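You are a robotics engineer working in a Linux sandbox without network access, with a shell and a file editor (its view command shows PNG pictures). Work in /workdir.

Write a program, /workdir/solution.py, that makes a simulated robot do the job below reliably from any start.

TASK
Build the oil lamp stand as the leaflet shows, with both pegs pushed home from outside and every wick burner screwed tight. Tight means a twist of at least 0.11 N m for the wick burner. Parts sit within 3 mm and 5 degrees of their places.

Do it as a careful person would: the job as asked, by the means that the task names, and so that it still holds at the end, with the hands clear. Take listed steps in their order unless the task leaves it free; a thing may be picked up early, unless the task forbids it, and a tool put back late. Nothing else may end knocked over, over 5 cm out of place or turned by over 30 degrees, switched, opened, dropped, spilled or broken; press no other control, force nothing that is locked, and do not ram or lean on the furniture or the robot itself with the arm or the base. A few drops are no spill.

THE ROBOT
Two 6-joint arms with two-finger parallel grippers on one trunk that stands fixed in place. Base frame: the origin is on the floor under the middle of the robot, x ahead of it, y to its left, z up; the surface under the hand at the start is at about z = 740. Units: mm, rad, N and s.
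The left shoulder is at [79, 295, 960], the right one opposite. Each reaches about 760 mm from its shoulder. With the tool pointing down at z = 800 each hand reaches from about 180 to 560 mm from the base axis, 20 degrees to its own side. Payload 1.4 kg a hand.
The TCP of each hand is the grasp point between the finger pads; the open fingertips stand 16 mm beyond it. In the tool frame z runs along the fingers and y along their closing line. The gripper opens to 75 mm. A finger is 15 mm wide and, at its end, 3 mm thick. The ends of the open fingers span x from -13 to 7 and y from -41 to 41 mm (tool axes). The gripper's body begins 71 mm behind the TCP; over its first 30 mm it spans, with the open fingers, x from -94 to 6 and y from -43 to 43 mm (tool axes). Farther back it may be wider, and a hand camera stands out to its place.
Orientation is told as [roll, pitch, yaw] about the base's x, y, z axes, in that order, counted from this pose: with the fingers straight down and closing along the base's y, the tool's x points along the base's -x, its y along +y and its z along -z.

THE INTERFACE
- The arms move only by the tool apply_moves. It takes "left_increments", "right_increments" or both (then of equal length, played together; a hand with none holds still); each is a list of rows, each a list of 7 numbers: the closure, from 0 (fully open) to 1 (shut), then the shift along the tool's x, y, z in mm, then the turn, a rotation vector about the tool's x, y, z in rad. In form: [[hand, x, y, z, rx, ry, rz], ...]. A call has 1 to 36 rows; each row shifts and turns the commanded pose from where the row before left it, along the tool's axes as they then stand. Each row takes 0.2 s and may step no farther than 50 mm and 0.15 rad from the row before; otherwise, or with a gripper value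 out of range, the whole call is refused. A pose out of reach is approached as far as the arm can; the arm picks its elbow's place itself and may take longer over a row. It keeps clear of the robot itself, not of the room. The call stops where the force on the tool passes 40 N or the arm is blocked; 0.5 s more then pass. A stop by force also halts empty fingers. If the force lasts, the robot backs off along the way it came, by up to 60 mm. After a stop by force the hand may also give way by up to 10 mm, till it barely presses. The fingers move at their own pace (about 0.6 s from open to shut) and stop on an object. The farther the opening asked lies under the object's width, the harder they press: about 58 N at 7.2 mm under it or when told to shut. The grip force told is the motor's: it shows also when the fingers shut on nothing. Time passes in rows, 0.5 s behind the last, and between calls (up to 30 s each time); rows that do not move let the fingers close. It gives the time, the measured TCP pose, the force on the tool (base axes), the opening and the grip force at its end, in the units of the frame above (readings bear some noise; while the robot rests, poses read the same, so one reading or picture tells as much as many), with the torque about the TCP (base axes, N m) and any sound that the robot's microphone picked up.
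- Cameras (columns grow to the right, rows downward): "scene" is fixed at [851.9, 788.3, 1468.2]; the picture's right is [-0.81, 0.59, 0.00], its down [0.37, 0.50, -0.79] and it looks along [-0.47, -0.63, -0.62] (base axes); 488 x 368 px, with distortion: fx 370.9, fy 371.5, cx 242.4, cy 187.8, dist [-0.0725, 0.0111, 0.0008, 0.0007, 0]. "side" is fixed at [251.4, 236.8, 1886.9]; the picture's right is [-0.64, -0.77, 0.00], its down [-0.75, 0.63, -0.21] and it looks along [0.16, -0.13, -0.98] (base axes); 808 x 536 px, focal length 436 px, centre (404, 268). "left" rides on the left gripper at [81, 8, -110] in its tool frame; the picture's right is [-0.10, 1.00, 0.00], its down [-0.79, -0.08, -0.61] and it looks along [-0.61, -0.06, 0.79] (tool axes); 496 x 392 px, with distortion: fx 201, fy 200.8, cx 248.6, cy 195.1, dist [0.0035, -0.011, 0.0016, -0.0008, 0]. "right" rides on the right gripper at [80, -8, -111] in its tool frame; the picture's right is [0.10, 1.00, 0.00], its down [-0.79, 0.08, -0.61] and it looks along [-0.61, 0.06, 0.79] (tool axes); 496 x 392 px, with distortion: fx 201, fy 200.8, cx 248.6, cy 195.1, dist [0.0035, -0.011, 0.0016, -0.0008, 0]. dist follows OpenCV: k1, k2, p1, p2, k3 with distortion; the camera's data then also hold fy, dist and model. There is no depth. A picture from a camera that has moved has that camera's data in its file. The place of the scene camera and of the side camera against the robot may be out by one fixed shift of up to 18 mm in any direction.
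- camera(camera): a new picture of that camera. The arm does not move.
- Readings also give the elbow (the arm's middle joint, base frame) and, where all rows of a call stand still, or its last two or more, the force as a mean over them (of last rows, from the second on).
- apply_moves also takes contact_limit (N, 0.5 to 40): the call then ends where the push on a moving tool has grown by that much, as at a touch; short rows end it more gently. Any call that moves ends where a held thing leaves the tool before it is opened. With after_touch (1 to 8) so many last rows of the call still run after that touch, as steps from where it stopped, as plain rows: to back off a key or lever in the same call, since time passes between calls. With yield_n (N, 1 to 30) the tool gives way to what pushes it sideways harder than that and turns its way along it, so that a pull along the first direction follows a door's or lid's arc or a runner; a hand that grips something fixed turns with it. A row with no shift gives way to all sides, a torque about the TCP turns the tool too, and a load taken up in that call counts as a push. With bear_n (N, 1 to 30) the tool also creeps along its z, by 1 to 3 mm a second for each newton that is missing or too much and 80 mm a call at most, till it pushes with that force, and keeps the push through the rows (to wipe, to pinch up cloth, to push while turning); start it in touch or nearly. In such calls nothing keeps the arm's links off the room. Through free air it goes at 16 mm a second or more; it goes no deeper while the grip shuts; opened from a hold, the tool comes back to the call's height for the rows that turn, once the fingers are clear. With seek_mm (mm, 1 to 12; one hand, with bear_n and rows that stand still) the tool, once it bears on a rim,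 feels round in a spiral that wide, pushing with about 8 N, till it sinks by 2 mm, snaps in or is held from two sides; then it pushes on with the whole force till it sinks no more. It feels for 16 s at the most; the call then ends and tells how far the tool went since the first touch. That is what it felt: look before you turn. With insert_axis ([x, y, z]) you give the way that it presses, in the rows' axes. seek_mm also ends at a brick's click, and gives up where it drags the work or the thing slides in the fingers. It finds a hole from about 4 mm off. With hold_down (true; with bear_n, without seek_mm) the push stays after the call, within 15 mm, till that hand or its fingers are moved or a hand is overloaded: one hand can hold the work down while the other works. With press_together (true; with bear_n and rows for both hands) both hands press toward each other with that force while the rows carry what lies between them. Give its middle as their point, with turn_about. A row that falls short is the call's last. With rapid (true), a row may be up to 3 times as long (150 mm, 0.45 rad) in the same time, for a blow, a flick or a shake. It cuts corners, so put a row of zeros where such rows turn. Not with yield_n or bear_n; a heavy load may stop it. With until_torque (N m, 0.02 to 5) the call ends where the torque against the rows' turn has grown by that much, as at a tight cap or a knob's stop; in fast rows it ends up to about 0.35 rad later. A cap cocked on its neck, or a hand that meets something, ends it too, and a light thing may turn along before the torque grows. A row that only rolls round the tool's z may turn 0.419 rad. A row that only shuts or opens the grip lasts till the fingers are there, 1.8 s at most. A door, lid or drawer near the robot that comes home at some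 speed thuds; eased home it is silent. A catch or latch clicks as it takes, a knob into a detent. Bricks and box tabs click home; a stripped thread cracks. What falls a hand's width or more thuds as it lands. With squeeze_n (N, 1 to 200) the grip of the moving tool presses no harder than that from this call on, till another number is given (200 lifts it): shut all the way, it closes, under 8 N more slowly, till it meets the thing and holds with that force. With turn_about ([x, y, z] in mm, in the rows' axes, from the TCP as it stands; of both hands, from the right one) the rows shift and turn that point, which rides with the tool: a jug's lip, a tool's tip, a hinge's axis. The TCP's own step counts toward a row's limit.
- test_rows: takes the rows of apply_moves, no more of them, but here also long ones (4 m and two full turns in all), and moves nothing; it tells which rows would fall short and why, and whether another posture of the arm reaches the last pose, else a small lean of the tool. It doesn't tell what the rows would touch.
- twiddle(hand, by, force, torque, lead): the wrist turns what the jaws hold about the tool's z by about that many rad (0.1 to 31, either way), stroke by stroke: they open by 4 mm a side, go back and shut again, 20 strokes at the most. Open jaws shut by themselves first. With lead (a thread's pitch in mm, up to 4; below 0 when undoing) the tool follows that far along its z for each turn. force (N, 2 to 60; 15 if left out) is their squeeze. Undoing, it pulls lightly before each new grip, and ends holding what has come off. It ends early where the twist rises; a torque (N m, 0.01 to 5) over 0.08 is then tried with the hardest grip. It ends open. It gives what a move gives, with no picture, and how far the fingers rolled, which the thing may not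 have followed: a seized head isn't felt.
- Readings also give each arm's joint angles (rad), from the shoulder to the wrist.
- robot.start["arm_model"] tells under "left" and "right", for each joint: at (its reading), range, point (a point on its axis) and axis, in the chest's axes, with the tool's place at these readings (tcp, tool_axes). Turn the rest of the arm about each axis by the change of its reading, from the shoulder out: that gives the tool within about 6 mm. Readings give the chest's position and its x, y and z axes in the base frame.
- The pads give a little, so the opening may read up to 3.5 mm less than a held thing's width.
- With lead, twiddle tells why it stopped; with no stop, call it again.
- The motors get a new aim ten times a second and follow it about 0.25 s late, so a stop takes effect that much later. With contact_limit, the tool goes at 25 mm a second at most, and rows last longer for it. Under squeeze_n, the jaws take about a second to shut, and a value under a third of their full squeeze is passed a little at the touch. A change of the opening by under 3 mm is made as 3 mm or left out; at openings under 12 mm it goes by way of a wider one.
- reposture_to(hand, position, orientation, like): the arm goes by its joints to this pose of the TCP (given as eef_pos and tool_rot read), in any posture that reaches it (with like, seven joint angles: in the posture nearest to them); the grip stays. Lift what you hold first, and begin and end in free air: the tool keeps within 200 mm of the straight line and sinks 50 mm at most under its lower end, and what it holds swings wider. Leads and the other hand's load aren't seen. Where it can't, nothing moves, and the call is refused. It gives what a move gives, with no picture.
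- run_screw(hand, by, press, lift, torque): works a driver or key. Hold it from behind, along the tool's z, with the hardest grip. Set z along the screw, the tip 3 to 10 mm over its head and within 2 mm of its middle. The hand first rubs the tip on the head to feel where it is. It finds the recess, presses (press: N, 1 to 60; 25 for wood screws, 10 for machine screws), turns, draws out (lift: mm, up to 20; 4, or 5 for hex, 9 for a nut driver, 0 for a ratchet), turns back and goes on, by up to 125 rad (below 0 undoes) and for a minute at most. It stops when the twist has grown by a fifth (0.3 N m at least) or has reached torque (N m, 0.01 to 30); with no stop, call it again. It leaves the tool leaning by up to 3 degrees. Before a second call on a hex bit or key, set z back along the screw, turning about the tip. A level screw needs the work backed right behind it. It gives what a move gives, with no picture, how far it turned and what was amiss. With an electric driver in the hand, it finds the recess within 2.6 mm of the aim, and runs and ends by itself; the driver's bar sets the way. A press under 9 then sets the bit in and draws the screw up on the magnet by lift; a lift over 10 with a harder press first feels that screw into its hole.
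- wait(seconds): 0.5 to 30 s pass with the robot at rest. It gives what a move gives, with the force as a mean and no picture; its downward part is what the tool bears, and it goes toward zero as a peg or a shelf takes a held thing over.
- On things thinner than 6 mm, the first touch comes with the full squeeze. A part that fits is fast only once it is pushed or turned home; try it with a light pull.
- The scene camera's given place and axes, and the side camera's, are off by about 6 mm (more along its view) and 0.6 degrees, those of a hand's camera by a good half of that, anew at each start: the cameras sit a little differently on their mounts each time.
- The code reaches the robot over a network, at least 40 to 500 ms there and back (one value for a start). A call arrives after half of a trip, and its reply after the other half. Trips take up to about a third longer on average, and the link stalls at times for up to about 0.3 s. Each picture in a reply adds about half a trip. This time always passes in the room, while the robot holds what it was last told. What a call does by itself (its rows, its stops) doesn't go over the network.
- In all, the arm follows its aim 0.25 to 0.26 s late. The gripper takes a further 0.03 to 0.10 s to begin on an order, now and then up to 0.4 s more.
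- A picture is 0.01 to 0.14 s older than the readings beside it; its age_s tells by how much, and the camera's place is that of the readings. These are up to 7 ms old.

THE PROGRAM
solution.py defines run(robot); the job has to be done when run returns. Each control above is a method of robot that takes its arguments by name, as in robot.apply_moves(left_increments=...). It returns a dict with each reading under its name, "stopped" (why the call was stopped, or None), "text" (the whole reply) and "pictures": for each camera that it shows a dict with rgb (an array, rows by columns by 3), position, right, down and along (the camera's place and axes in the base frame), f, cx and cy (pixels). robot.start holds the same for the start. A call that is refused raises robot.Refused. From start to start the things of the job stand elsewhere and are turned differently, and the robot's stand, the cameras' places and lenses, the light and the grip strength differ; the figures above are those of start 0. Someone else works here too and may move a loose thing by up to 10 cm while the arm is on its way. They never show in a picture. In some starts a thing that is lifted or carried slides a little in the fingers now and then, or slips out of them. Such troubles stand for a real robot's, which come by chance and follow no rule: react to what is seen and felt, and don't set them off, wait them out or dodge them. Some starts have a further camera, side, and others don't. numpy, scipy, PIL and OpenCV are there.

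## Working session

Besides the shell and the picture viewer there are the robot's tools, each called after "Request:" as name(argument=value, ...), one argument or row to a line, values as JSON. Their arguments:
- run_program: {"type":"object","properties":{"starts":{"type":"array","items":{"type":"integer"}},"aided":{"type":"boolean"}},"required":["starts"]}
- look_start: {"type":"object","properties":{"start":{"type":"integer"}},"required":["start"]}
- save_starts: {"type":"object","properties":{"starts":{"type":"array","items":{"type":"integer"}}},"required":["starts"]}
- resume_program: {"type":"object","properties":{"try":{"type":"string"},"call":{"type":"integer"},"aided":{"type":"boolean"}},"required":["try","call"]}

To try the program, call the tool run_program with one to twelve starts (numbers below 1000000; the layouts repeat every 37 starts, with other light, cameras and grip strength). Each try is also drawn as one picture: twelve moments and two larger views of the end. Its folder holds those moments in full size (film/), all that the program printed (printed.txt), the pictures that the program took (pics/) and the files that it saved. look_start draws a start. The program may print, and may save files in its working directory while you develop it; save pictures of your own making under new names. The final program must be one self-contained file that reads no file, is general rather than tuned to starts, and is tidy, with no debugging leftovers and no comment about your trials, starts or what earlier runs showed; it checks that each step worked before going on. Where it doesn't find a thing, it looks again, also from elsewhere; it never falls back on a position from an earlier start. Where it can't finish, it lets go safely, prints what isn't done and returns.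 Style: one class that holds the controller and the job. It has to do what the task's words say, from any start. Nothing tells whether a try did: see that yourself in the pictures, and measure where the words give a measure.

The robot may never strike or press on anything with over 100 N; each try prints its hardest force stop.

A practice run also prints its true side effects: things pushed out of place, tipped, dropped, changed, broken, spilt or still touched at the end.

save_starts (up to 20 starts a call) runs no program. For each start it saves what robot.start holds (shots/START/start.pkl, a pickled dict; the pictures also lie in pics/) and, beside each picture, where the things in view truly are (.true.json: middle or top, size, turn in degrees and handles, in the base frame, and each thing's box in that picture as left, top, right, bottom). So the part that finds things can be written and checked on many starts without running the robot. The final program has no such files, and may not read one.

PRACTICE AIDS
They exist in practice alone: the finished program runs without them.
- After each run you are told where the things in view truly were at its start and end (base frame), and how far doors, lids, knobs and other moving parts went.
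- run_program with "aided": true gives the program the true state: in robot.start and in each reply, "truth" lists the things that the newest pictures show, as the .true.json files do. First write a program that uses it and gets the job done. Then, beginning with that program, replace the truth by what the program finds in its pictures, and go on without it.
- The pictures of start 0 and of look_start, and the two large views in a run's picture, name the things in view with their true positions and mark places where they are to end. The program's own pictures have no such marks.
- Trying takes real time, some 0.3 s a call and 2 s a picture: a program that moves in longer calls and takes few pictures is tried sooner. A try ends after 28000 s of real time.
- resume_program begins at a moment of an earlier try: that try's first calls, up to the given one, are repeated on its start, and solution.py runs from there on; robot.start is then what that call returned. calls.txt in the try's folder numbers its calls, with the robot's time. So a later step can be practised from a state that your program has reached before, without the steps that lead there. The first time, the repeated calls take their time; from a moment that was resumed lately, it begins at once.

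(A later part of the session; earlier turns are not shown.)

```bash
cd /workdir && sed -n 420,900p dev/job.py
```

```text
        frame = shift(place) @ spin(np.radians(turn)) @ aimed((0, 0, 0), 0, tilt) @ shift(-PINCH)
        shut, wide = hand_balls(width + 1.5), hand_balls(min(width + 10, OPENING))
        balls = np.concatenate([shut, *(wide + [0, 0, -back, 2] for back in (0, 10, 20, 30))])
        if (distance(apply(frame, balls[:, :3]), part) > balls[:, 3]).all():
            result.append(Record(frame=frame, width=width, cost=cost))
    return result


def pushes():
    """Tool poses in which the shut fingers touch the end of a peg, with their tips or with one's back."""
    result, peg, balls = [], solids_of([(SHAPES["peg"], np.eye(4))]), hand_balls(0)
    tips = [(aimed(52 * Z, 0, np.radians(tilt)) @ shift([-4 * np.sign(tilt), 0, -12]), abs(abs(tilt) - 60) / 30)
            for tilt in range(-90, 91, 15)]
    backs = [(shift(52 * Z) @ turn @ spin(side * np.radians(82) * X) @ DOWN @ shift([1.5, 0, -8]), 2.5)
             for side in (1, -1) for turn in turns(24)[:6]]
    for frame, cost in tips + backs:
        while (distance(apply(frame, balls[:, :3]), peg) < balls[:, 3]).any():
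            frame = shift(0.5 * Z) @ frame
        result.append(Record(frame=frame, width=0, cost=cost))
    return result


GRIPS = {kind: grips(kind, *families) for kind, families in {
    "rail": [(heading * Z, 56, [-x, 0, 11], heading / 90 + (145 - x) / 50)
             for heading in (0, 180) for x in (145, 120, 95)],
    "post": [(0 * Z, 36, 48 * Z, 0), (90 * Z, 24, 48 * Z, 0),
             (0 * Z, 22, 88 * Z, 0.6), (90 * Z, 20, 88 * Z, 0.6)],
    "peg": [(0 * Z, 16, [x, 0, z], abs(x) / 5 + (z - 42) / 10) for x in (-3.5, -1.5, 1.5, 3.5) for z in (42, 47)]
           + [(turn * X, 52, [0, 2.5, 26], 3) for turn in (90, -90)],
    "green": [(0 * Z, 44, 24 * Z, 0), (0 * Z, 44, 32 * Z, 0.4), (0 * Z, 44, 40 * Z, 1.5), (0 * Z, 18, 54.2 * Z, 4)],
    "burner": [(0 * Z, 30, 10 * Z, 0), (0 * Z, 30, 12.5 * Z, 0.5)],
    "chimney": [(0 * Z, 38, 34 * Z, 0), (0 * Z, 38, 48 * Z, 0.4), (0 * Z, 38, 57 * Z, 1.5)],
    "finial": [(heading * Z, 14, z * Z, abs(z - 90) / 60) for heading in range(0, 180, 15) for z in (65, 90, 112)],
}.items()}
GRIPS["yellow"], GRIPS["push"] = GRIPS["green"], pushes()
# Far from the robot, the rail is taken by the wood between two of its recesses.
GRIPS["rail"] += [Record(frame=aimed([-86.5, 0, 17], heading, np.radians(tilt)) @ shift(-PINCH), width=32, cost=4)
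                  for heading in (-np.pi / 2, np.pi / 2) for tilt in (15, 25, 35)]
SYMMETRIES = {kind: turns(24 if kind in ROUND else 4 if kind in ("peg", "push") else 2)
              for kind in {*SHAPES, *GRIPS}}


def rests(kind):
    """The ways in which a part can stand or lie on a level top, about its middle."""
    lying = {"post": [(12, 0), (18, 90)], "peg": [(8, 0)], "green": [(22, 0)], "yellow": [(22, 0)],
             "burner": [(15, 0)], "chimney": [(19, 0)], "finial": [(7, 90)]}.get(kind, [])
    middle = SHAPES[kind].skin[:, 2].max() / 2
    poses = [shift(52 * Z) @ spin(np.pi * X) if kind == "peg" else np.eye(4)]
    poses += [shift(height * Z) @ spin(np.pi / 2 * Y) @ spin(np.radians(roll) * Z) @ shift(-middle * Z)
              for height, roll in lying]
    upright = turns(24)[:1 if kind in ROUND else 24 // len(SYMMETRIES[kind])]
    return [upright @ poses[0]] + [turns(16) @ each for each in poses[1:]]


RESTS = {kind: rests(kind) for kind in SHAPES}


def leaflet():
    """The seats of the parts, step by step.

    A seat is a frame on an earlier seat. A part that comes along the seat's z enters it
    at the height "rim", and the hand that brings it leaves it at the height "short".
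    A seat yields to a touch by "give", and leaves its part so much "play" sideways.
    """
    def seat(kind, on, frame, rim, short=0.0, give=0.0, play=0.4):
        return Record(kind=kind, on=on, frame=frame, rim=rim, short=short, give=give, play=play,
                      thing=None, done=False, tries=0, turned=0.0, beyond=0.0)

    base = seat("base", None, np.eye(4), 0)
    posts = [seat("post", base, shift([end * POST_AT, 0, 8]), 22) for end in (-1, 1)]
    rail = seat("rail", base, shift(78 * Z), 42)
    pegs = [seat("peg", post, shift([-20 * end, 0, 96.3]) @ spin(end * np.pi / 2 * Y), 30, 12, 8)
            for end, post in zip((-1, 1), posts)]
    lamps = [seat(colour, rail, shift([x, 0, 6]), 12) for x, colour in LAMPS_AT.items()]
    return [[base], posts, [rail], pegs, lamps,
            [seat("burner", lamp, shift(42.3 * Z), 9.7, 6.2) for lamp in lamps],
            [seat("chimney", lamp, shift(42 * Z), 14, play=2) for lamp in lamps],
            [seat("finial", rail, shift(6 * Z), 12)]]


# ---------------------------------------------------------------- pictures

# Hue range in degrees and least saturation of each material, counted from the table's colour.
COLOURS = {"walnut": (41, 72, 0.3), "beech": (26, 40, 0.42), "warm": (5, 72, 0.35),
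           "yellow": (5, 27, 0.5), "green": (-78, -10, 0.25), "glass": (15, 65, 0.14)}


def camera_pose(picture):
    axes = np.column_stack([picture[key] for key in ("right", "down", "along")])
    return pose(Rotation.from_matrix(axes).as_matrix(), picture["position"])


def view_of(picture, frame):
    raw = picture["rgb"].astype(np.float32)
    image, light = (cv2.GaussianBlur(each, (0, 0), 0.6) for each in (raw, (raw / 255) ** 1.7))
    logs = np.log(image + 10)
    return Record(frame=frame, image=image, light=light, size=np.array(image.shape[1::-1]), maps={},
                  focal=np.array([picture["f"], picture.get("fy", picture["f"])]),
                  centre=np.array([picture["cx"], picture["cy"]]),
                  lens=np.array(picture.get("dist", np.zeros(5)), float),
                  chroma=logs[..., ::2] - logs[..., 1:2],
                  covered=np.zeros(image.shape[:2], np.uint8))


def depth(view, points):
    return (points - view.frame[:3, 3]) @ view.frame[:3, 2]


def project(view, points):
    local = (points - view.frame[:3, 3]) @ view.frame[:3, :3]
    flat = local[..., :2] / np.maximum(local[..., 2:], 1e-3)
    flat /= np.maximum(np.abs(flat).max(-1, keepdims=True) / 8, 1)
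    x, y = np.clip(flat[..., 0], -1.4, 1.4), np.clip(flat[..., 1], -1.1, 1.1)
    k1, k2, p1, p2, k3 = view.lens
    square = x * x + y * y
    flat *= (1 + square * (k1 + square * (k2 + square * k3)))[..., None]
    flat += np.stack([2 * p1 * x * y + p2 * (square + 2 * x * x),
                      2 * p2 * x * y + p1 * (square + 2 * y * y)], -1)
    return flat * view.focal + view.centre


def on_level(view, pixels, height):
    """Where the rays of these pixels meet a level plane."""
    matrix = np.diag([*view.focal, 1.0])
    matrix[:2, 2] = view.centre
    flat = cv2.undistortPoints(np.reshape(pixels, (-1, 1, 2)).astype(float), matrix, view.lens)[:, 0]
    rays = np.column_stack([flat, np.ones(len(flat))]) @ view.frame[:3, :3].T
    return view.frame[:3, 3] + rays * (height - view.frame[2, 3]) / np.minimum(rays[:, 2:], -1e-3)


def read(image, pixels):
    grid = np.asarray(pixels, np.float32).reshape(len(pixels), -1, 2)
    values = cv2.remap(image, grid, None, cv2.INTER_LINEAR, borderMode=cv2.BORDER_REPLICATE)
    return values.reshape(pixels.shape[:-1] + image.shape[2:])


def in_sight(view, points):
    pixels = project(view, points)
    inside = (depth(view, points) > 30) & ((pixels > 4) & (pixels < view.size - 5)).all(-1)
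    columns, rows = np.clip(np.rint(pixels), 0, view.size - 1).astype(int).T
    return inside & (view.covered[rows, columns] == 0)


def fill(mask, pixels):
    cv2.fillPoly(mask, [np.rint(pixels * 8).astype(np.int32)], 1, shift=3)


def widened(mask, pixels):
    return cv2.dilate(mask, cv2.getStructuringElement(cv2.MORPH_ELLIPSE, (2 * pixels + 1,) * 2))


def likeness(view, colour):
    """For each pixel, how well it matches a material, from 0 to 1."""
    if colour not in view.maps:
        red, blue = (view.chroma - view.table).transpose(2, 0, 1)
        if colour == "black":
            match = ramp(view.image.mean(2), 100, 50) * ramp(np.hypot(red - 0.17, blue + 0.19), 0.22, 0.12)
        elif colour == "cloth":
            shade = 0.08 * ramp(view.image.mean(2), 70, 45)
            match = ramp(cv2.blur(np.hypot(red, blue) - shade, (3, 3)), 0.17, 0.09)
        else:
            low, high, least = COLOURS[colour]
            hue = np.degrees(np.arctan2(red, -blue))
            match = (ramp(hue, low - 4, low + 2) * ramp(hue, high + 4, high - 2)
                     * ramp(np.hypot(red, blue), 0.7 * least, 1.3 * least))
        view.maps[colour] = match.astype(np.float32)
    return view.maps[colour]


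def edge_tensor(view, blur):
    if blur not in view.maps:
        image = cv2.GaussianBlur(view.image, (0, 0), blur)
        across, down = (cv2.Sobel(image, -1, *order) * (blur + 1) / 8 for order in ((1, 0), (0, 1)))
        view.maps[blur] = np.dstack([(across ** 2).sum(2), (across * down).sum(2), (down ** 2).sum(2)])
    return view.maps[blur]


def edge_samples(view, form, frame, blockers, spacing=2.5):
    """Evenly spaced points on the edges that a shape at this pose shows to the camera."""
    eye = view.frame[:3, 3]
    rows = visible_edges(form, apply(inverse(frame), eye[None])[0])
    points = apply(frame, rows[:, :3])
    sunk = points[:, 2] < TABLE + CLOTH
    points[sunk, 2] = TABLE + CLOTH
    pixels = project(view, points)
    along, out = (project(view, points + 0.2 * rows[:, at:at + 3] @ frame[:3, :3].T) - pixels
                  for at in (3, 6))
    normals = unit(along) @ [[0, 1], [-1, 0]]
    normals *= np.where((out * normals).sum(1) < 0, -1, 1)[:, None]
    steps = np.cumsum(np.minimum(np.linalg.norm(along, axis=1) * 10 / spacing, 1))
    spaced = np.diff(np.floor(steps), prepend=0) > 0
    keep = np.flatnonzero(spaced & in_sight(view, points))
    if form.colour != "glass":
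        spaced[keep] = ~hidden(points[keep], eye, solids_of([(form, frame)]))
        keep = keep[spaced[keep]]
    keep = keep[~hidden(points[keep], eye, blockers)]
    points = points[keep]
    slopes = np.stack([(project(view, points + 0.1 * axis) - pixels[keep]) * 10 for axis in (X, Y, Z)], -1)
    return Record(count=len(keep), share=len(keep) / max(spaced.sum(), 1), pixels=pixels[keep],
                  normals=normals[keep], sort=rows[keep, 9], weight=np.where(sunk[keep], 0.4, 1.0),
                  motion=np.concatenate([slopes, np.cross((points - frame[:3, 3])[:, None], slopes)], -1))


def search(view, form, frame, covariance, blockers, random):
    """The step, within this uncertainty, that best lays a shape over the picture."""
    values, vectors = np.linalg.eigh(covariance)
    root, step = vectors * np.sqrt(np.maximum(values, 0)), np.zeros(6)
    samples = edge_samples(view, form, frame, blockers)
    if samples.count < 8:
        return step
    pick = np.unique(np.linspace(0, samples.count - 1, 90).astype(int))
    motion, normals, sort = samples.motion[pick] @ root, samples.normals[pick], samples.sort[pick]
    values, vectors = np.linalg.eigh(np.einsum("nia,nib->ab", motion, motion) / len(pick))
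    sizes = np.sqrt(np.maximum(values, 1e-9))
    if sizes.max() < 1:
        return step
    motion, colour = (motion @ vectors).reshape(-1, 6), likeness(view, form.colour)
    squares = np.column_stack([normals[:, 0] ** 2, 2 * normals.prod(1), normals[:, 1] ** 2])
    pool = random.normal(size=(int(np.clip(25 * np.maximum(sizes, 1).prod(), 150, 1500)), 6))
    pool *= np.minimum(sizes, 1.3)
    pool[0], grain = 0, max(sizes.max() / 3, 1.0)
    while True:
        pixels = samples.pixels[pick] + (pool @ motion.T).reshape(len(pool), -1, 2)
        probe = np.clip(grain, 2, 5) * normals
        contrast = (read(colour, pixels - probe) - read(colour, pixels + probe)) * (sort == OUTLINE)
        tensor = read(edge_tensor(view, 1.0 if grain < 2 else 2.0), pixels)
        strength = np.sqrt(np.maximum((tensor * squares).sum(2), 0))
        score = (0.7 * contrast + strength / (strength + 12)).mean(1) - 0.006 * (pool ** 2).sum(1)
        best = pool[np.argsort(-score)[:12]]
        if grain < 0.8:
            return root @ vectors @ best[0]
        noise = random.normal(size=(240, 6)) * np.minimum(grain / sizes, 0.6 * np.minimum(sizes, 1))
        pool, grain = np.concatenate([best, np.tile(best, (20, 1)) + noise]), grain / 1.8


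def find_edges(view, samples, colour, reach):
    """For each sample, the offset of the best edge along its normal, and that edge's weight."""
    offsets = np.arange(-reach - 2, reach + 3)
    normals = samples.normals[:, None]
    pixels = samples.pixels[:, None] + offsets[:, None] * normals
    bands = pixels + np.arange(-1, 2)[:, None, None, None] * normals @ [[0, 1], [-1, 0]]
    change, light = (profile[:, 2:] - profile[:, :-2]
                     for profile in (read(image, bands).mean(0) for image in (view.image, view.light)))
    size, light = np.linalg.norm(change, axis=2)[:, 1:-1], np.linalg.norm(light, axis=2)
    match = read(likeness(view, colour), pixels)
    sort = samples.sort[:, None]
    favour = np.where(sort == OUTLINE, np.clip(0.6 + match[:, :-4] - match[:, 4:], 0.2, 1.3),
                      np.where((sort == RIM) & (change.sum(2)[:, 1:-1] > 0), 0.1, 1))
    crest = (light[:, 1:-1] >= light[:, :-2]) & (light[:, 1:-1] > light[:, 2:]) & (size > 5)
    score = crest * favour * size / (size + 15) * np.exp(-(offsets[2:-2] / reach) ** 2)
    rows, best = np.arange(samples.count), score.argmax(1)
    before, peak, after = (light[rows, best + k] for k in range(3))
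    offset = offsets[2 + best] + 0.5 * (before - after) / np.minimum(before - 2 * peak + after, -1e-9)
    weight = (size / (size + 15) * np.minimum(favour * 1.7, 1))[rows, best]
    return np.where(score[rows, best] > 0, offset, reach), weight * (score[rows, best] > 0)


def fit(view, form, frame, covariance, blockers, random):
    """Fits a shape near a pose. Gives the step found, in information form, and its support."""
    step = search(view, form, frame, covariance, blockers, random)
    step += search(view, form, nudged(frame, step), covariance / 25, blockers, random)
    for reach in (3, 2):
        samples = edge_samples(view, form, nudged(frame, step), blockers)
        if samples.count < 8:
            return None
        offsets, weights = find_edges(view, samples, form.colour, reach)
        slopes = np.einsum("ni,nia->na", samples.normals, samples.motion)
        wanted = offsets + slopes @ step
        swell = (samples.sort != CREASE) * 1.0  # blur may fatten a shape
        misses = offsets
        for scale in (reach / 2,) * 3 + (reach / 3,) * 3:
            trust = 1.5 * weights * samples.weight / (1 + (misses / scale) ** 2) ** 2
            trust /= 1 + samples.count / 200
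            fat = swell * trust / (swell ** 2 @ trust + 12)
            weighted = slopes.T * trust - np.outer(slopes.T @ fat, swell * trust)
            information, pull = weighted @ slopes, weighted @ wanted
            step = covariance @ np.linalg.solve(np.eye(6) + information @ covariance, pull)
            misses = wanted - slopes @ step
            misses -= swell * (fat @ misses)
    hits = ramp(np.abs(misses), 1.3, 0.7) * ramp(weights, 0.15, 0.45)
    counts = np.where(samples.sort == CREASE, 0.3, 1.0) * samples.weight
    inside = (samples.pixels - 2 * samples.normals)[None, samples.sort == OUTLINE]
    colour, bare = (read(likeness(view, name), inside).mean() if inside.size else 0.5
                    for name in (form.colour, "cloth"))
    facing = counts * unit(slopes[:, :3] @ frame[:3, :3]).T ** 2  # how far each edge faces each axis
    return Record(step=step, information=information, pull=pull, count=samples.count,
                  share=samples.share, support=hits @ counts / counts.sum(),
                  weakest=((facing @ hits + 2) / (facing.sum(1) + 2)).min(),
                  colour=colour, bare=bare,
                  error=np.sqrt(hits @ misses ** 2 / max(hits.sum(), 1)))


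def silhouette(view, bodies):
    mask = np.zeros_like(view.covered)
    for form, frame in bodies:
        for corners in (apply(frame, hull) for hull in form.hulls):
            if depth(view, corners).max() > 30:
                fill(mask, cv2.convexHull(np.float32(project(view, corners)))[:, 0])
    return mask


def centroid(mask):
    moments = cv2.moments(mask, True)
    return np.array([moments["m10"], moments["m01"]]) / max(moments["m00"], 1)


def backdrop(view, known):
    """The wide stretches of a picture that show neither the table nor a known part."""
    foreign = np.uint8((likeness(view, "cloth") < 0.5) & (known == 0)) | view.covered
    core = cv2.distanceTransform(foreign, cv2.DIST_L2, 3) > 35
    return np.uint8(cv2.distanceTransform(np.uint8(~core), cv2.DIST_L2, 3) < 36)


def patches(view, colour, ignored):
    """Masks of the patches of one colour that border on the table."""
    match = np.uint8(ndimage.binary_fill_holes(likeness(view, colour) > 0.5)) & (1 - ignored)
    count, labels, stats, _ = cv2.connectedComponentsWithStats(
        cv2.morphologyEx(match, cv2.MORPH_OPEN, np.ones((3, 3), np.uint8)))
    for label in np.flatnonzero(stats[1:, 4] >= 50) + 1:
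        patch = np.uint8(labels == label)
        border = (widened(patch, 5) > widened(patch, 3)) & (ignored == 0)
        opaque = np.median(np.hypot(*(view.chroma[patch > 0] - view.table).T)) > 0.55
        if border.any() and likeness(view, "cloth")[border].mean() > 0.25 and not (colour == "glass" and opaque):
            yield patch


def propose(view, kind, patch, ignored, level):
    """The resting poses in which a part best covers a patch, each with its overlap."""
    form, counted, area, result = SHAPES[kind], 1 - ignored, cv2.countNonZero(patch), []
    flat = on_level(view, np.argwhere(patch)[::1 + area // 300, ::-1], level + 10)[:, :2]
    along = np.linalg.eigh(np.cov(flat.T))[1][:, 1]
    for family in RESTS[kind]:
        family = spin(np.arctan2(along[1], along[0]) * Z) @ family
        height = level + apply(family[0], form.solids[:1, :3])[0, 2]
        place = aim = on_level(view, centroid(patch), height)[0] * [1, 1, 0] + level * Z
        if aim[0] < 140 or abs(aim[1]) > 800 or np.linalg.norm((aim - shoulder(np.sign(aim[1])))[:2]) > 770:
            continue
        scored = []
        for rest, _ in itertools.product(family, range(3 if len(family) < 3 or area > 3000 else 2)):
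            mask = silhouette(view, [(form, shift(place) @ rest)]) & counted
            size, common = cv2.countNonZero(mask), cv2.countNonZero(mask & patch)
            if not scored and not area / 4 < size < area * 4:
                break
            scored.append((common / (size + area - common), shift(place) @ rest))
            place = place + (aim - on_level(view, centroid(mask if size else patch), height)[0]) * [1, 1, 0]
        result += sorted(scored, key=lambda each: each[0])[-1:]
    return result


# ---------------------------------------------------------------- what else stands on the table

CELL, CORNER = 8.0, np.array([120, -800, TABLE])
CELLS = CORNER + CELL * np.moveaxis(np.indices((100, 200, 36)), 0, -1).astype(np.float32)


def carve(views, bodies):
    """Which cells show table, and how high something unknown can stand on each of them."""
    free = np.zeros(CELLS.shape[:3], bool)
    lit, foreign, top = np.zeros((3, *CELLS.shape[:2]), np.uint8)
    for view in views:
        known = widened(silhouette(view, bodies), 3) | view.covered
        cloth = cv2.erode(view.cloth & (1 - view.covered), np.ones((3, 3), np.uint8))
        classes = cloth * (1 + view.bright) + 3 * (1 - (view.cloth | known))
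        pixels = np.float32(project(view, CELLS.reshape(len(CELLS), -1, 3)))
        seen = cv2.remap(classes, pixels, None, cv2.INTER_NEAREST).reshape(free.shape)
        seen *= depth(view, CELLS) > 30
        free |= (seen == 1) | (seen == 2)
        lit += seen[..., 0] == 2
        foreign += seen[..., 0] == 3
    labels = ndimage.label(ndimage.binary_opening(free[..., 0], iterations=2))[0]
    widest = np.argwhere((labels == np.bincount(labels[labels > 0]).argmax())
                         & ndimage.binary_opening(lit, iterations=2))
    fill(top, cv2.convexHull(widest[:, ::-1].copy())[:, 0])
    heights = np.where(free.any(2), free.argmax(2), free.shape[2]) * CELL
    unknown = (foreign >= 2) & (heights > 0) & ndimage.binary_erosion(top, iterations=3)
    return top, heights * ndimage.binary_opening(unknown, np.ones((3, 3)))


def sample(grid, points):
    cells = ((points - CORNER) / CELL).T[:grid.ndim]
    return ndimage.map_coordinates(grid, cells, order=1, cval=99)


# ---------------------------------------------------------------- controller and job

OFFSETS = np.array([9, 7, 6, 35, 35, 40]) * 1e-3  # how far the joints' zeros may be out
GIVE = np.array([0, -2, -1, -19, -4, 0]) * 1e-3  # how they usually yield to the hand's weight
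PLAY = np.array([1.2, 1.2, 1.5, 2.5, 2.5, 3.0]) * 1e-3  # joint error that no calibration explains
MODEL_ERROR = spread(0.12, 0.0012)
ASKEW = spread(2, 0.15)  # doubt about a part that has not gone into its seat
STANDOFF = 45.0  # how far the hand stops short of a part
SLACK, SNUG = 9.0, 5.0  # how far each finger stays beside a part on the table, and on the stand
LIFT = 15 * Z
PITCH = 2.0
MOST_LAG = 128.0  # the robot stops a tool that is much farther than this from its command
# Where each hand looks over the table from: x, y, heading and tilt.
LOOKOUTS = [(320, 190, -0.3, 0.1), (300, 130, -0.9, 0.1), (420, 140, -0.6, 0.25), (510, 200, -0.25, 0.25),
            (490, 430, 0, 0.2), (330, 520, 0.8, 0.15), (270, 300, 0.9, 0.05), (300, 390, 0.1, 0.1)]
SQUEEZE = {"post": 40, "rail": 45, "peg": 45, "green": 25, "yellow": 25, "burner": 30, "chimney": 12,
           "finial": 35}


class Setback(Exception):
    """A step did not go as planned."""


class LampStand:
    """The controller of both arms, and the job."""

    def __init__(self, robot):
        self.robot, self.reading = robot, robot.start
        self.random = np.random.default_rng(0)
        self.covariance, self.nodes, self.things = np.zeros((0, 0)), [], []
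        self.steps, self.mapped, self.upset = leaflet(), False, False
        self.hints, self.losses, self.ghosts, self.mishaps = [], [], [], []
        self.peg_pushes = 0
        self.table_top = 40.0 * (np.abs(CELLS[:, :, 0, :2] - [475, 0]) < [275, 620]).all(-1)
        self.note_clutter(170.0 * (CELLS[:, :, 0, 0] > 200))
        self.arms = [self.new_arm("left", 1), self.new_arm("right", -1)]
        for arm in self.arms:
            self.calibrate_camera(self.view(arm, robot.start["pictures"][arm.name]))

    # ------------------------------------------------------------ estimation

    def new_node(self, covariance, **fields):
        """Adds six unknowns to the filter: a frame on a parent, or one value for each joint."""
        count = len(self.covariance)
        self.covariance = np.pad(self.covariance, (0, 6))
        self.covariance[count:, count:] = covariance
        self.nodes.append(Record(at=slice(count, count + 6), **fields))
        return self.nodes[-1]

    def new_arm(self, name, side):
        """An arm of unknown errors. These are known to leave the TCP true at its home place."""
        read_pose = self.read_pose(name)
        arm = Record(name=name, side=side, joints=backward(side, aimed([310, 300 * side, 960], 0, 0)),
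                     mount=inverse(read_pose) @ camera_pose(self.reading["pictures"][name]),
                     table=np.float32([-0.15, 0.09]), lead=np.array([-STICTION, STICTION]),
                     bias=np.eye(6, 8) * 0.05, closure=0.0, load=None, parked=False, in_doubt=False)
        arm.offset, arm.give, arm.play = (
            self.new_node(np.diag(size ** 2), value=mean)
            for size, mean in ((OFFSETS, np.zeros(6)), (np.abs(GIVE) + 0.003, GIVE), (PLAY, np.zeros(6))))
        arm.foot = self.new_node(spread([20, 20, 8], 0.003), parent=None, frame=shift(shoulder(side)))
        arm.tool = self.new_node(spread(2, 0.012), parent=arm, frame=np.eye(4))
        arm.camera = self.new_node(spread([2.5, 2, 3.5], 0.005), parent=arm.tool, frame=arm.mount)
        arm.image = self.new_node(spread(0, 0), parent=None, frame=np.eye(4))  # of what it holds
        tool, slopes = self.locate(arm.tool)
        information = np.diag([0.4, 0.4, 0.4, 0, 0, 0])
        self.update(slopes, information, information @ difference(forward(side, arm.joints), tool))
        arm.aim = arm.read = backward(side, read_pose)
        self.note_joints(arm, arm.read)
        return arm

    def true_joints(self, arm, joints):
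        return joints + arm.offset.value + arm.play.value + arm.give.value * sag(joints)

    def locate(self, node):
        """The pose of a node in the room, and how it depends on the filter's unknowns."""
        if node is None:
            return np.eye(4), np.zeros((6, len(self.covariance)))
        is_arm = hasattr(node, "joints")
        parent, slopes = self.locate(node.foot if is_arm else node.parent)
        if is_arm:
            joints = self.true_joints(node, node.joints)
            frame = parent @ shift(-shoulder(node.side)) @ forward(node.side, joints)
            turns = jacobian(node.side, joints)
            own = [(node.offset, turns), (node.play, turns),
                   (node.give, turns * sag(joints))]
        else:
            frame, own = parent @ node.frame, [(node, np.eye(6))]
        slopes = lever(frame[:3, 3] - parent[:3, 3]) @ slopes
        for unknown, effect in own:
            slopes[:, unknown.at] += twice(parent[:3, :3]) @ effect
        return frame, slopes

    def where(self, node):
        return self.locate(node)[0]

    def relative(self, node, other):
        """The pose of a node, and how its place against another node depends on the unknowns."""
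        (frame, slopes), (origin, others) = self.locate(node), self.locate(other)
```

```bash
cd /workdir && sed -n 900,1350p dev/job.py
```

```text
        (frame, slopes), (origin, others) = self.locate(node), self.locate(other)
        return frame, slopes - lever(frame[:3, 3] - origin[:3, 3]) @ others

    def update(self, slopes, information, pull):
        """One Kalman step, with a measurement in information form."""
        cross = self.covariance @ slopes.T
        gain = cross @ np.linalg.inv(np.eye(6) + information @ (slopes @ cross + MODEL_ERROR))
        self.covariance -= gain @ information @ cross.T
        self.covariance = (self.covariance + self.covariance.T) / 2
        steps = gain @ pull
        for node in self.nodes:
            if hasattr(node, "value"):
                node.value = node.value + steps[node.at]
            else:
                node.frame = nudged(node.frame, steps[node.at])

    def loosen(self, node, covariance):
        """Makes a node less certain, by a covariance in the room's axes."""
        axes = twice(self.where(node.parent)[:3, :3])
        self.covariance[node.at, node.at] += axes.T @ covariance @ axes

    def attach(self, node, parent):
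        """Lets a node ride on another from now on, where it now is."""
        frame, slopes = self.relative(node, parent)
        origin = self.where(parent)
        change = np.eye(len(self.covariance))
        change[node.at] = twice(origin[:3, :3].T) @ slopes
        self.covariance = change @ self.covariance @ change.T
        node.parent, node.frame = parent, inverse(origin) @ frame

    def assume(self, node, parent, frame, covariance):
        """Forgets where a node was and puts it at a frame on a parent."""
        self.covariance[node.at], self.covariance[:, node.at] = 0, 0
        node.parent, node.frame = parent, frame
        self.loosen(node, covariance)

    def note_joints(self, arm, joints):
        """Takes over new joint readings; the play changes as the joints travel."""
        travel = np.abs(joints - arm.joints)
        kept = np.exp(-travel / 0.4 - travel.sum() / 1.5)
        arm.joints, arm.play.value = joints, arm.play.value * kept
        self.covariance[arm.play.at] *= kept[:, None]
        self.covariance[:, arm.play.at] *= kept
        self.covariance[arm.play.at, arm.play.at] += np.diag((1 - kept ** 2) * PLAY ** 2)

    def note_creep(self, arm, picture):
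        """Takes over how the joints have crept since the last reading.

        The told place of the camera shows it, once its errors are taken out that are
        fixed to the hand or to the room. These are fitted to all pictures so far.
        """
        tool = forward(arm.side, arm.read)
        step = difference(camera_pose(picture) @ inverse(arm.mount), tool).reshape(2, 3).T
        slopes = np.hstack([tool[:3, :3], np.eye(3)])
        arm.bias = arm.bias + slopes.T @ np.hstack([slopes, step])
        step = step - slopes @ np.linalg.solve(arm.bias[:, :6], arm.bias[:, 6:])
        self.note_joints(arm, refined(arm.side, arm.read, nudged(tool, step.T.ravel()), 0.004))

    def new_thing(self, kind, frame, covariance):
        thing = self.new_node(covariance, kind=kind, shape=SHAPES[kind], parent=None, frame=frame,
                              eyes=[], trusted=False, misses=0, votes=0, seen=None, seat=None, way_out=LIFT)
        self.things.append(thing)
        return thing

    def unseat(self, thing):
        if thing.seat:
            thing.seat.thing, thing.seat.done, thing.seat = None, False, None

    def forget(self, thing):
        for node in self.nodes:
            if getattr(node, "parent", None) is thing:
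                self.attach(node, None)
        self.unseat(thing)
        self.things.remove(thing)
        self.nodes.remove(thing)
        self.covariance = np.delete(np.delete(self.covariance, thing.at, 0), thing.at, 1)
        for index, node in enumerate(self.nodes):
            node.at = slice(6 * index, 6 * index + 6)

    def sure(self, kind):
        """The parts of a kind that were seen from enough places."""
        return [thing for thing in self.things if thing.kind == kind and thing.trusted]

    def missing(self):
        return [kind for kind, count in COUNTS.items() if len(self.sure(kind)) < count]

    # ------------------------------------------------------------ seeing

    def gap(self, arm):
        return float(self.reading[arm.name + "_finger_gap"])

    def picture(self, arm):
        return self.robot.camera(camera=arm.name)["pictures"][arm.name]

    def view(self, arm, picture):
        """The view that a picture of a hand camera gives, with both hands masked out."""
        self.note_creep(arm, picture)
        view = view_of(picture, self.where(arm.camera))
        view.arm, tool, gap = arm, self.where(arm.tool), self.gap(arm)
        slider = np.array([[7, 23, -68.5], [7, -35, -68.5], [7, -35, -90], [7, 23, -90]]) + gap / 2 * Y
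        housing = np.array([[-5, -44, -72], [-5, 44, -72], [-5, 50, -130], [-5, -50, -130]])
        for corners in (*on_fingers(FINGER, gap), slider * [1, arm.side, 1], housing):
            fill(view.covered, project(view, apply(tool, corners)))
        other = self.other(arm)
        for *centre, radius in np.column_stack(self.balls(other, other.joints, self.gap(other))):
            away = depth(view, np.array(centre))
            if away > 40:
                cv2.circle(view.covered, np.rint(project(view, np.array(centre))).astype(int).tolist(),
                           int((radius + 6) * view.focal[0] / away), 1, -1)
        view.covered = widened(view.covered, 3)
        self.note_table(view)
        return view

    def note_table(self, view):
        """Finds the blue of the table, which all other colours are counted from."""
        grid = np.mgrid[220:760:10, -480:480:10, TABLE:TABLE + 1].reshape(3, -1).T
        values = read(view.chroma, project(view, grid)[:, None])[:, 0]
        values = values[in_sight(view, grid) & (values[:, 1] - values[:, 0] > 0.14)]
        if len(values) > 150:
            view.arm.table = np.median(values, 0)
        view.table = view.arm.table

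    def calibrate_camera(self, view):
        """Finds where the camera sits on the hand, from the outline of the fingers."""
        frame, slopes = self.relative(view.arm.tool, view.arm.camera)
        bare = Record(**{**vars(view), "covered": np.zeros_like(view.covered)})
        found = fit(bare, finger_shape(self.gap(view.arm)), frame,
                    slopes @ self.covariance @ slopes.T + MODEL_ERROR, solids_of([]), self.random)
        if found and found.support > 0.6:
            self.update(slopes, found.information / 4, found.pull / 4)

    def blockers(self, but):
        """What can hide a thing: the shelf and all other things, except glass in a hand."""
        clear = [arm.load for arm in self.arms if arm.load and arm.load.kind == "chimney"]
        return solids_of(self.bodies(but, *clear) + [SHELF])

    def match(self, view, thing, doubt=0):
        """Fits one thing to a view, within its own uncertainty and some further doubt."""
        view.frame = self.where(view.arm.camera)
        frame, slopes = self.relative(view.arm.image if thing is view.arm.load else thing, view.arm.camera)
        covariance = slopes @ self.covariance @ slopes.T + MODEL_ERROR + doubt
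        found = fit(view, thing.shape, frame, covariance, self.blockers(thing), self.random)
        if found:
            found.slopes = slopes
            found.good = (found.support > (0.5 if np.all(doubt == 0) else 0.58) and found.weakest > 0.35
                          and (found.colour > 0.3 or thing.trusted and found.support > 0.65 > 2 * found.bare)
                          and found.step @ np.linalg.solve(covariance, found.step) < 25
                          and found.count * found.support > 14)
        return found

    def measure(self, view, thing, doubt=0):
        """Lets the filter learn from a thing in a view, if it is there."""
        found = thing.seen = self.match(view, thing, doubt)
        if not (found and found.good):
            return False
        self.loosen(thing, np.zeros((6, 6)) + 4 * doubt)
        self.update(found.slopes, found.information, found.pull)
        view.frame = self.where(view.arm.camera)
        if found.support > 0.62 and found.share > 0.5:
            thing.misses = 0
            if all(np.linalg.norm(view.frame[:3, 3] - eye) > 60 for eye in thing.eyes):
                thing.eyes = thing.eyes[-4:] + [view.frame[:3, 3]]
                thing.trusted |= len(thing.eyes) >= (5 if self.toppled(thing) else 2 + (thing.kind == "chimney"))
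        if thing.parent is None and thing.kind == "finial" and self.upright(thing):
            self.orient(view, thing)
        if thing.parent is None and thing.kind in ("post", "green", "yellow", "burner") and self.toppled(thing):
            self.reverse(view, thing)
        return True

    def reverse(self, view, thing):
        """Turns a lying part end for end if its outline in all views so far suggests so."""
        middle = shift(thing.shape.solids[0, :3])
        other = thing.frame @ middle @ spin(np.pi * X) @ inverse(middle)
        match = (0.5 - likeness(view, "cloth")) * (1 - (view.covered | silhouette(view, self.bodies(thing))))
        now, then = (match[silhouette(view, [(thing.shape, frame)]) > 0].sum() for frame in (thing.frame, other))
        thing.votes += now - then
        if thing.votes < 0:
            thing.frame, thing.votes = other, -thing.votes

    def orient(self, view, finial):
        """Turns the finial as its outline in all views so far suggests; edges alone may mislead."""
        frames = shift(finial.frame[:3, 3]) @ turns(36)[:18]
        match = (likeness(view, finial.shape.colour) - 0.5) * (1 - view.covered)
        finial.votes = finial.votes + np.array(
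            [match[silhouette(view, [(finial.shape, frame)]) > 0].sum() for frame in frames])
        best = frames[finial.votes.argmax()]
        if abs(best[:3, 0] @ finial.frame[:3, 1]) > 0.25:
            finial.frame = best
            self.loosen(finial, spread(0, [0, 0, 0.15]))

    def sliding(self, thing, size, turn):
        """The doubt about a thing that may have been moved along what it rests on."""
        return spread([size, size, 0], [0, 0, turn * (thing.kind not in ROUND or not self.upright(thing))])

    def upright(self, thing):
        return abs(self.where(thing)[2, 2]) > 0.9

    def toppled(self, thing):
        """Whether a part rests in a way that is unusual for it."""
        return thing.kind != "finial" and self.upright(thing) == (thing.kind == "peg")

    def state(self):
        return self.covariance.copy(), [dict(vars(node)) for node in self.nodes]

    def restore(self, state):
        self.covariance = state[0].copy()
        for node, fields in zip(self.nodes, state[1]):
            vars(node).update(fields)

    def track(self, view):
        """Measures all things in a view. In doubt, the match that most of them agree with counts."""
        sizes = []
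        for thing in self.things:
            points = apply(self.where(thing), thing.shape.skin)
            sizes.append(in_sight(view, points).sum() / np.linalg.norm(points - view.frame[:3, 3], axis=1).mean())
            thing.seen = None
        things = [self.things[index] for index in np.argsort(sizes)[::-1] if sizes[index] > 0.01]
        slopes = [self.relative(thing, view.arm.camera)[1][:3] for thing in things]
        if all(np.trace(each @ self.covariance @ each.T) < 7 ** 2 for each in slopes[:3]):
            for thing in things:
                self.measure(view, thing)
            return
        start, outcomes = self.state(), []
        for first in sorted(things, key=lambda thing: thing.kind in ("base", "rail", "chimney"))[:6]:
            self.restore(start)
            rest = [thing for thing in [first] + [thing for thing in things if thing is not first]
                    if not self.measure(view, thing)]
            rest = [thing for thing in rest if not self.measure(view, thing) and self.amiss(thing)]
            outcomes.append((sum(thing.seen.support for thing in things if self.found(thing)), self.state()))
            if len(rest) <= len(things) / 6:
                break
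        self.restore(max(outcomes, key=lambda each: each[0])[1])
        view.frame = self.where(view.arm.camera)

    def found(self, thing):
        return bool(thing.seen and thing.seen.good)

    def amiss(self, thing):
        """Whether the last view should have shown a thing well, and did not."""
        return bool(thing.seen and not thing.seen.good and thing.seen.share > 0.6 and thing.seen.count > 18)

    def weed(self, view):
        """Follows the loose parts that have shifted, and forgets the parts that are not there."""
        for thing in list(filter(self.amiss, self.things)):
            seen, bears = thing.seen, any(each.parent is thing for each in self.things)
            if thing.trusted and thing.parent in self.things:
                thing.misses += 2 * (seen.support < 0.35 and seen.colour < 0.15)
            elif thing.trusted and not (thing.parent or self.measure(view, thing, self.sliding(thing, 3, 0.05))):
                thing.misses += 6 if seen.bare > 0.75 else 3 if seen.bare > 0.5 else 0.5
            if not thing.trusted or thing.misses > 5 and not bears and thing.kind not in ("base", "rail"):
                self.lose(thing)
        for thing in sorted(self.things, key=lambda thing: len(thing.eyes)):
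            if thing.seen and thing.parent is None and thing.kind not in ("base", "rail") and self.clashes(thing):
                self.forget(thing)

    def clashes(self, thing):
        points = apply(self.where(thing), np.vstack([thing.shape.skin, thing.shape.solids[:, :3]]))
        return distance(points, solids_of(self.bodies(thing))).min() < -5

    def lose(self, thing):
        """Forgets a part. If it was ever well seen, the search for it begins at that place.

        One that was on the stand leaves a ghost, which the empty hands keep off while it is missing.
        """
        if len(thing.eyes) > 1:
            self.losses.append(self.where(thing)[:3, 3])
            if thing.parent in self.things:
                self.ghosts.append(Record(kind=thing.kind, frame=self.where(thing)))
        self.forget(thing)

    def recall(self, view, ghost):
        """Adds a part that was lost on the stand if it shows there after all, perhaps askew."""
        thing = self.new_thing(ghost.kind, ghost.frame, spread(0.1, 0.002))
        self.attach(thing, self.steps[0][0].thing)
        found = self.match(view, thing, ASKEW)
        if not (found and found.good and found.support > 0.66 and self.measure(view, thing, ASKEW)):
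            self.forget(thing)

    def guess(self, view, kinds, patch, ignored):
        """Adds the part that explains a patch best, if one does."""
        guesses = sorted(((overlap, kind, frame) for kind in kinds
                          for overlap, frame in propose(view, kind, patch, ignored, TABLE) if overlap > 0.5),
                         key=lambda each: -each[0])
        best, choice = 0.66, None
        for overlap, kind, rest in guesses[:4]:
            blind = kind == "finial" and rest[2, 2] > 0.9  # the patch may not show how it is turned
            for frame in rest @ turns(10)[:5 if blind else 1]:
                thing = self.new_thing(kind, frame, spread(0.1, 0.002))
                away = np.linalg.norm((frame - view.frame)[:3, 3])
                found = self.match(view, thing, self.sliding(thing, away / 50, 0.2 if blind else 0.12))
                if (found and found.good and np.linalg.eigvalsh(found.information[:2, :2])[0] > 0.05
                        and not self.clashes(thing)):
                    score = found.support + (overlap - 0.75) / 4 - 0.1 * self.toppled(thing)
                    if score > best:
                        best, choice = score, (kind, nudged(frame, found.step * [1, 1, 0, 0, 0, 1]))
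                self.forget(thing)
        if choice:
            thing = self.new_thing(*choice, spread(0.1, 0.002))
            self.measure(view, thing, self.sliding(thing, 4, 0.1))
        elif guesses:
            self.hints.insert(0, guesses[0][2][:3, 3])

    def discover(self, view):
        """Looks for the missing parts among the patches that no known part accounts for."""
        for ghost in self.ghosts:
            if ghost.kind in self.missing() and not any(
                    np.linalg.norm((self.where(thing) - ghost.frame)[:3, 3]) < 20
                    for thing in self.things if thing.kind == ghost.kind):
                self.recall(view, ghost)
        for colour in COLOURS:
            kinds = [kind for kind in self.missing() if SHAPES[kind].colour == colour]
            if not kinds:
                continue
            known = widened(silhouette(view, self.bodies()), 2)
            ignored = known | view.covered
            if {"base", "rail"} <= {thing.kind for thing in self.things}:
                ignored |= backdrop(view, known)
            for patch in patches(view, colour, ignored):
                self.guess(view, kinds, patch, ignored)
        for thing in list(self.things):
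            if not thing.trusted and thing.kind not in self.missing():
                self.forget(thing)

    def stand(self):
        """The base and all that is seated on it."""
        return [seat.thing for seat in self.seats() if seat.thing]

    def follow_stand(self, view):
        """Measures all things in a view, and looks farther round if the stand is not where it was."""
        start, stand, outcomes = self.state(), self.stand(), []
        for size in (0, 8, 30):
            self.restore(start)
            if size:
                self.loosen(stand[0], self.sliding(stand[0], size, size / 250))
            self.track(view)
            if sum(map(self.amiss, stand)) <= sum(map(self.found, stand)):
                return
            outcomes.append(self.state())
        self.restore(outcomes[0])
        view.frame = self.where(view.arm.camera)

    def look(self, arm, picture=None):
        view = self.view(arm, picture or self.picture(arm))
        self.follow_stand(view)
        view.found, view.amiss = sum(map(self.found, self.things)), sum(map(self.amiss, self.things))
        self.weed(view)
        self.discover(view)
        return view

    def note_clutter(self, heights):
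        """Keeps the distance of each cell from the unknown things, which stand this high."""
        near = distance(CELLS[:, :, 1].reshape(-1, 3), solids_of(self.bodies())) < 10
        self.heights = heights * ~near.reshape(heights.shape)
        empty = CELLS[..., 2] >= TABLE + self.heights[..., None]
        empty[-1, -1, 0] = False
        self.clutter = np.float32(ndimage.distance_transform_edt(empty) * CELL - CELL)

    # ------------------------------------------------------------ reach and clearance

    def other(self, arm):
        return self.arms[arm is self.arms[0]]

    def reach(self, arm, tools, spare=0.03):
        """The joint readings that truly put the tool at these poses; NaN where none do."""
        foot = arm.foot.frame @ shift(-shoulder(arm.side))
        true = backward(arm.side, inverse(foot) @ tools @ inverse(arm.tool.frame))
        joints = true - arm.offset.value - arm.play.value
        for _ in range(2):
            joints = joints + true - self.true_joints(arm, joints)
        inside = ((joints > LOWEST + spare) & (joints < HIGHEST - spare)).all(-1)
        return np.where((inside & (joints[..., 2] > 0.38 + 2 * spare))[..., None], joints, np.nan)

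    def frames(self, arm, joints):
        """The true displacement of the links, and the true pose of the tool."""
        foot = arm.foot.frame @ shift(-shoulder(arm.side))
        frames = foot @ links(arm.side, self.true_joints(arm, joints))
        return frames, frames[..., 5, :, :] @ TOOL @ arm.tool.frame

    def balls(self, arm, joints, gap, load=None):
        """Centres and radii of balls that cover the arm, and what it carries."""
        frames, tool = self.frames(arm, joints)
        hand = [hand_balls(gap)]
        if load:
            hand.append(np.pad(apply(load.frame, load.shape.skin), ((0, 0), (0, 1))))
        groups = [(tool, np.concatenate(hand))]
        groups += [(frames[..., index, :, :], rows) for index, rows in LINK_BALLS.items()]
        return (np.concatenate([apply(frame, rows[:, :3]) for frame, rows in groups], -2),
                np.concatenate([rows[:, 3] for _, rows in groups]))

    def bodies(self, *but):
        return [(thing.shape, self.where(thing)) for thing in self.things if thing not in but]

    def clearance(self, arm, joints, gap, solids, load=None):
        """For each posture, the least room between the arm and anything else."""
        centres, radii = self.balls(arm, joints, gap, load)
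        points, hand = centres.reshape(-1, 3), hand_balls(gap)
        room = np.minimum(distance(points, solids), points[:, 2] - TABLE + 2)
        room = np.minimum(room, sample(self.clutter, points))
        as_read = apply(forward(arm.side, joints), hand[:, :3])  # by this the robot guards itself
        guard = distance(as_read.reshape(-1, 3), solids_of(TRUNK)).reshape(as_read.shape[:-1])
        return np.minimum((room.reshape(centres.shape[:-1]) - radii).min(-1),
                          (guard - hand[:, 3]).min(-1))

    def limbs(self, arm, margin):
        """An arm as a few coarse bodies."""
        centres, radii = self.balls(arm, arm.joints, self.gap(arm))
        fingers = apply(self.where(arm.tool), np.array([[-20, 0, -35]]))[0]
        return [(Record(solids=[np.r_[centre, [radius + margin] * 3, 1]]), np.eye(4))
                for centre, radius in [*zip(centres, radii), (fingers, 30)] if radius > 15]

    def obstacles(self, arm):
        """All that a moving arm has to keep off: the things, the trunk and the other arm."""
        ghosts = [(SHAPES[ghost.kind], ghost.frame) for ghost in self.ghosts if not arm.load]
        return solids_of(self.bodies(arm.load) + ghosts + TRUNK + self.limbs(self.other(arm), 15))

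    def route(self, arm, goal, gap):
        """Postures that lead the arm to a goal, clear of everything."""
        solids, ends = self.obstacles(arm), np.array([arm.joints, goal])
        tools = self.frames(arm, ends)[1]
        inward = unit((shoulder(arm.side) - tools[:, :3, 3]) * [1, 1, 0])
        moves = [shift(up * Z + back * inward) @ tools
                 for up in (25, 60, 110, 170, 240) for back in (0, 50, 120, 200)]
        swings = self.random.uniform(*np.sort(ends[:, 0]) + [-0.3, 0.3], 40) * -arm.side
        places = shoulder(arm.side) + apply(spin(swings[:, None] * Z), self.random.uniform(
            [[220, 0, -60]], [[520, 0, 220]], (40, 1, 3)))[:, 0]
        moves.append(aimed(places, swings, self.random.uniform(0, 0.9, 40)))
        stops = self.reach(arm, np.concatenate(moves))
        stops = stops[np.isfinite(stops[:, 0])]
        margin = 22.0
        stops = np.concatenate([ends, stops[self.clearance(arm, stops, gap, solids, arm.load) > 8]])
        tight = np.minimum(self.clearance(arm, ends, gap, solids, arm.load) - 2, margin)
        costs = np.linalg.norm((stops[:, None] - stops) * SWEEP, axis=-1) + 15
        checked = {}
        for least in (margin, 8.0, 3.0):
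            open_costs = costs.copy()
            for _ in range(600):
                before = csgraph.dijkstra(open_costs, indices=1, return_predecessors=True)[1]
                if before[0] < 0:
                    break
                way = [0]
                while way[-1] != 1:
                    way.append(before[way[-1]])
                for leg in zip(way, way[1:]):
                    if leg not in checked:
                        postures = np.linspace(*stops[list(leg)], int(costs[leg] / 10) + 2)
                        away = np.linalg.norm((postures[:, None] - ends) * SWEEP, axis=-1)
                        checked[leg] = (self.clearance(arm, postures, gap, solids, arm.load),
                                        (tight + 0.15 * away).min(1))
                    room, allowed = checked[leg]
                    if (room < np.minimum(allowed, least)).any():
                        open_costs[leg] = open_costs[leg[::-1]] = np.inf
```

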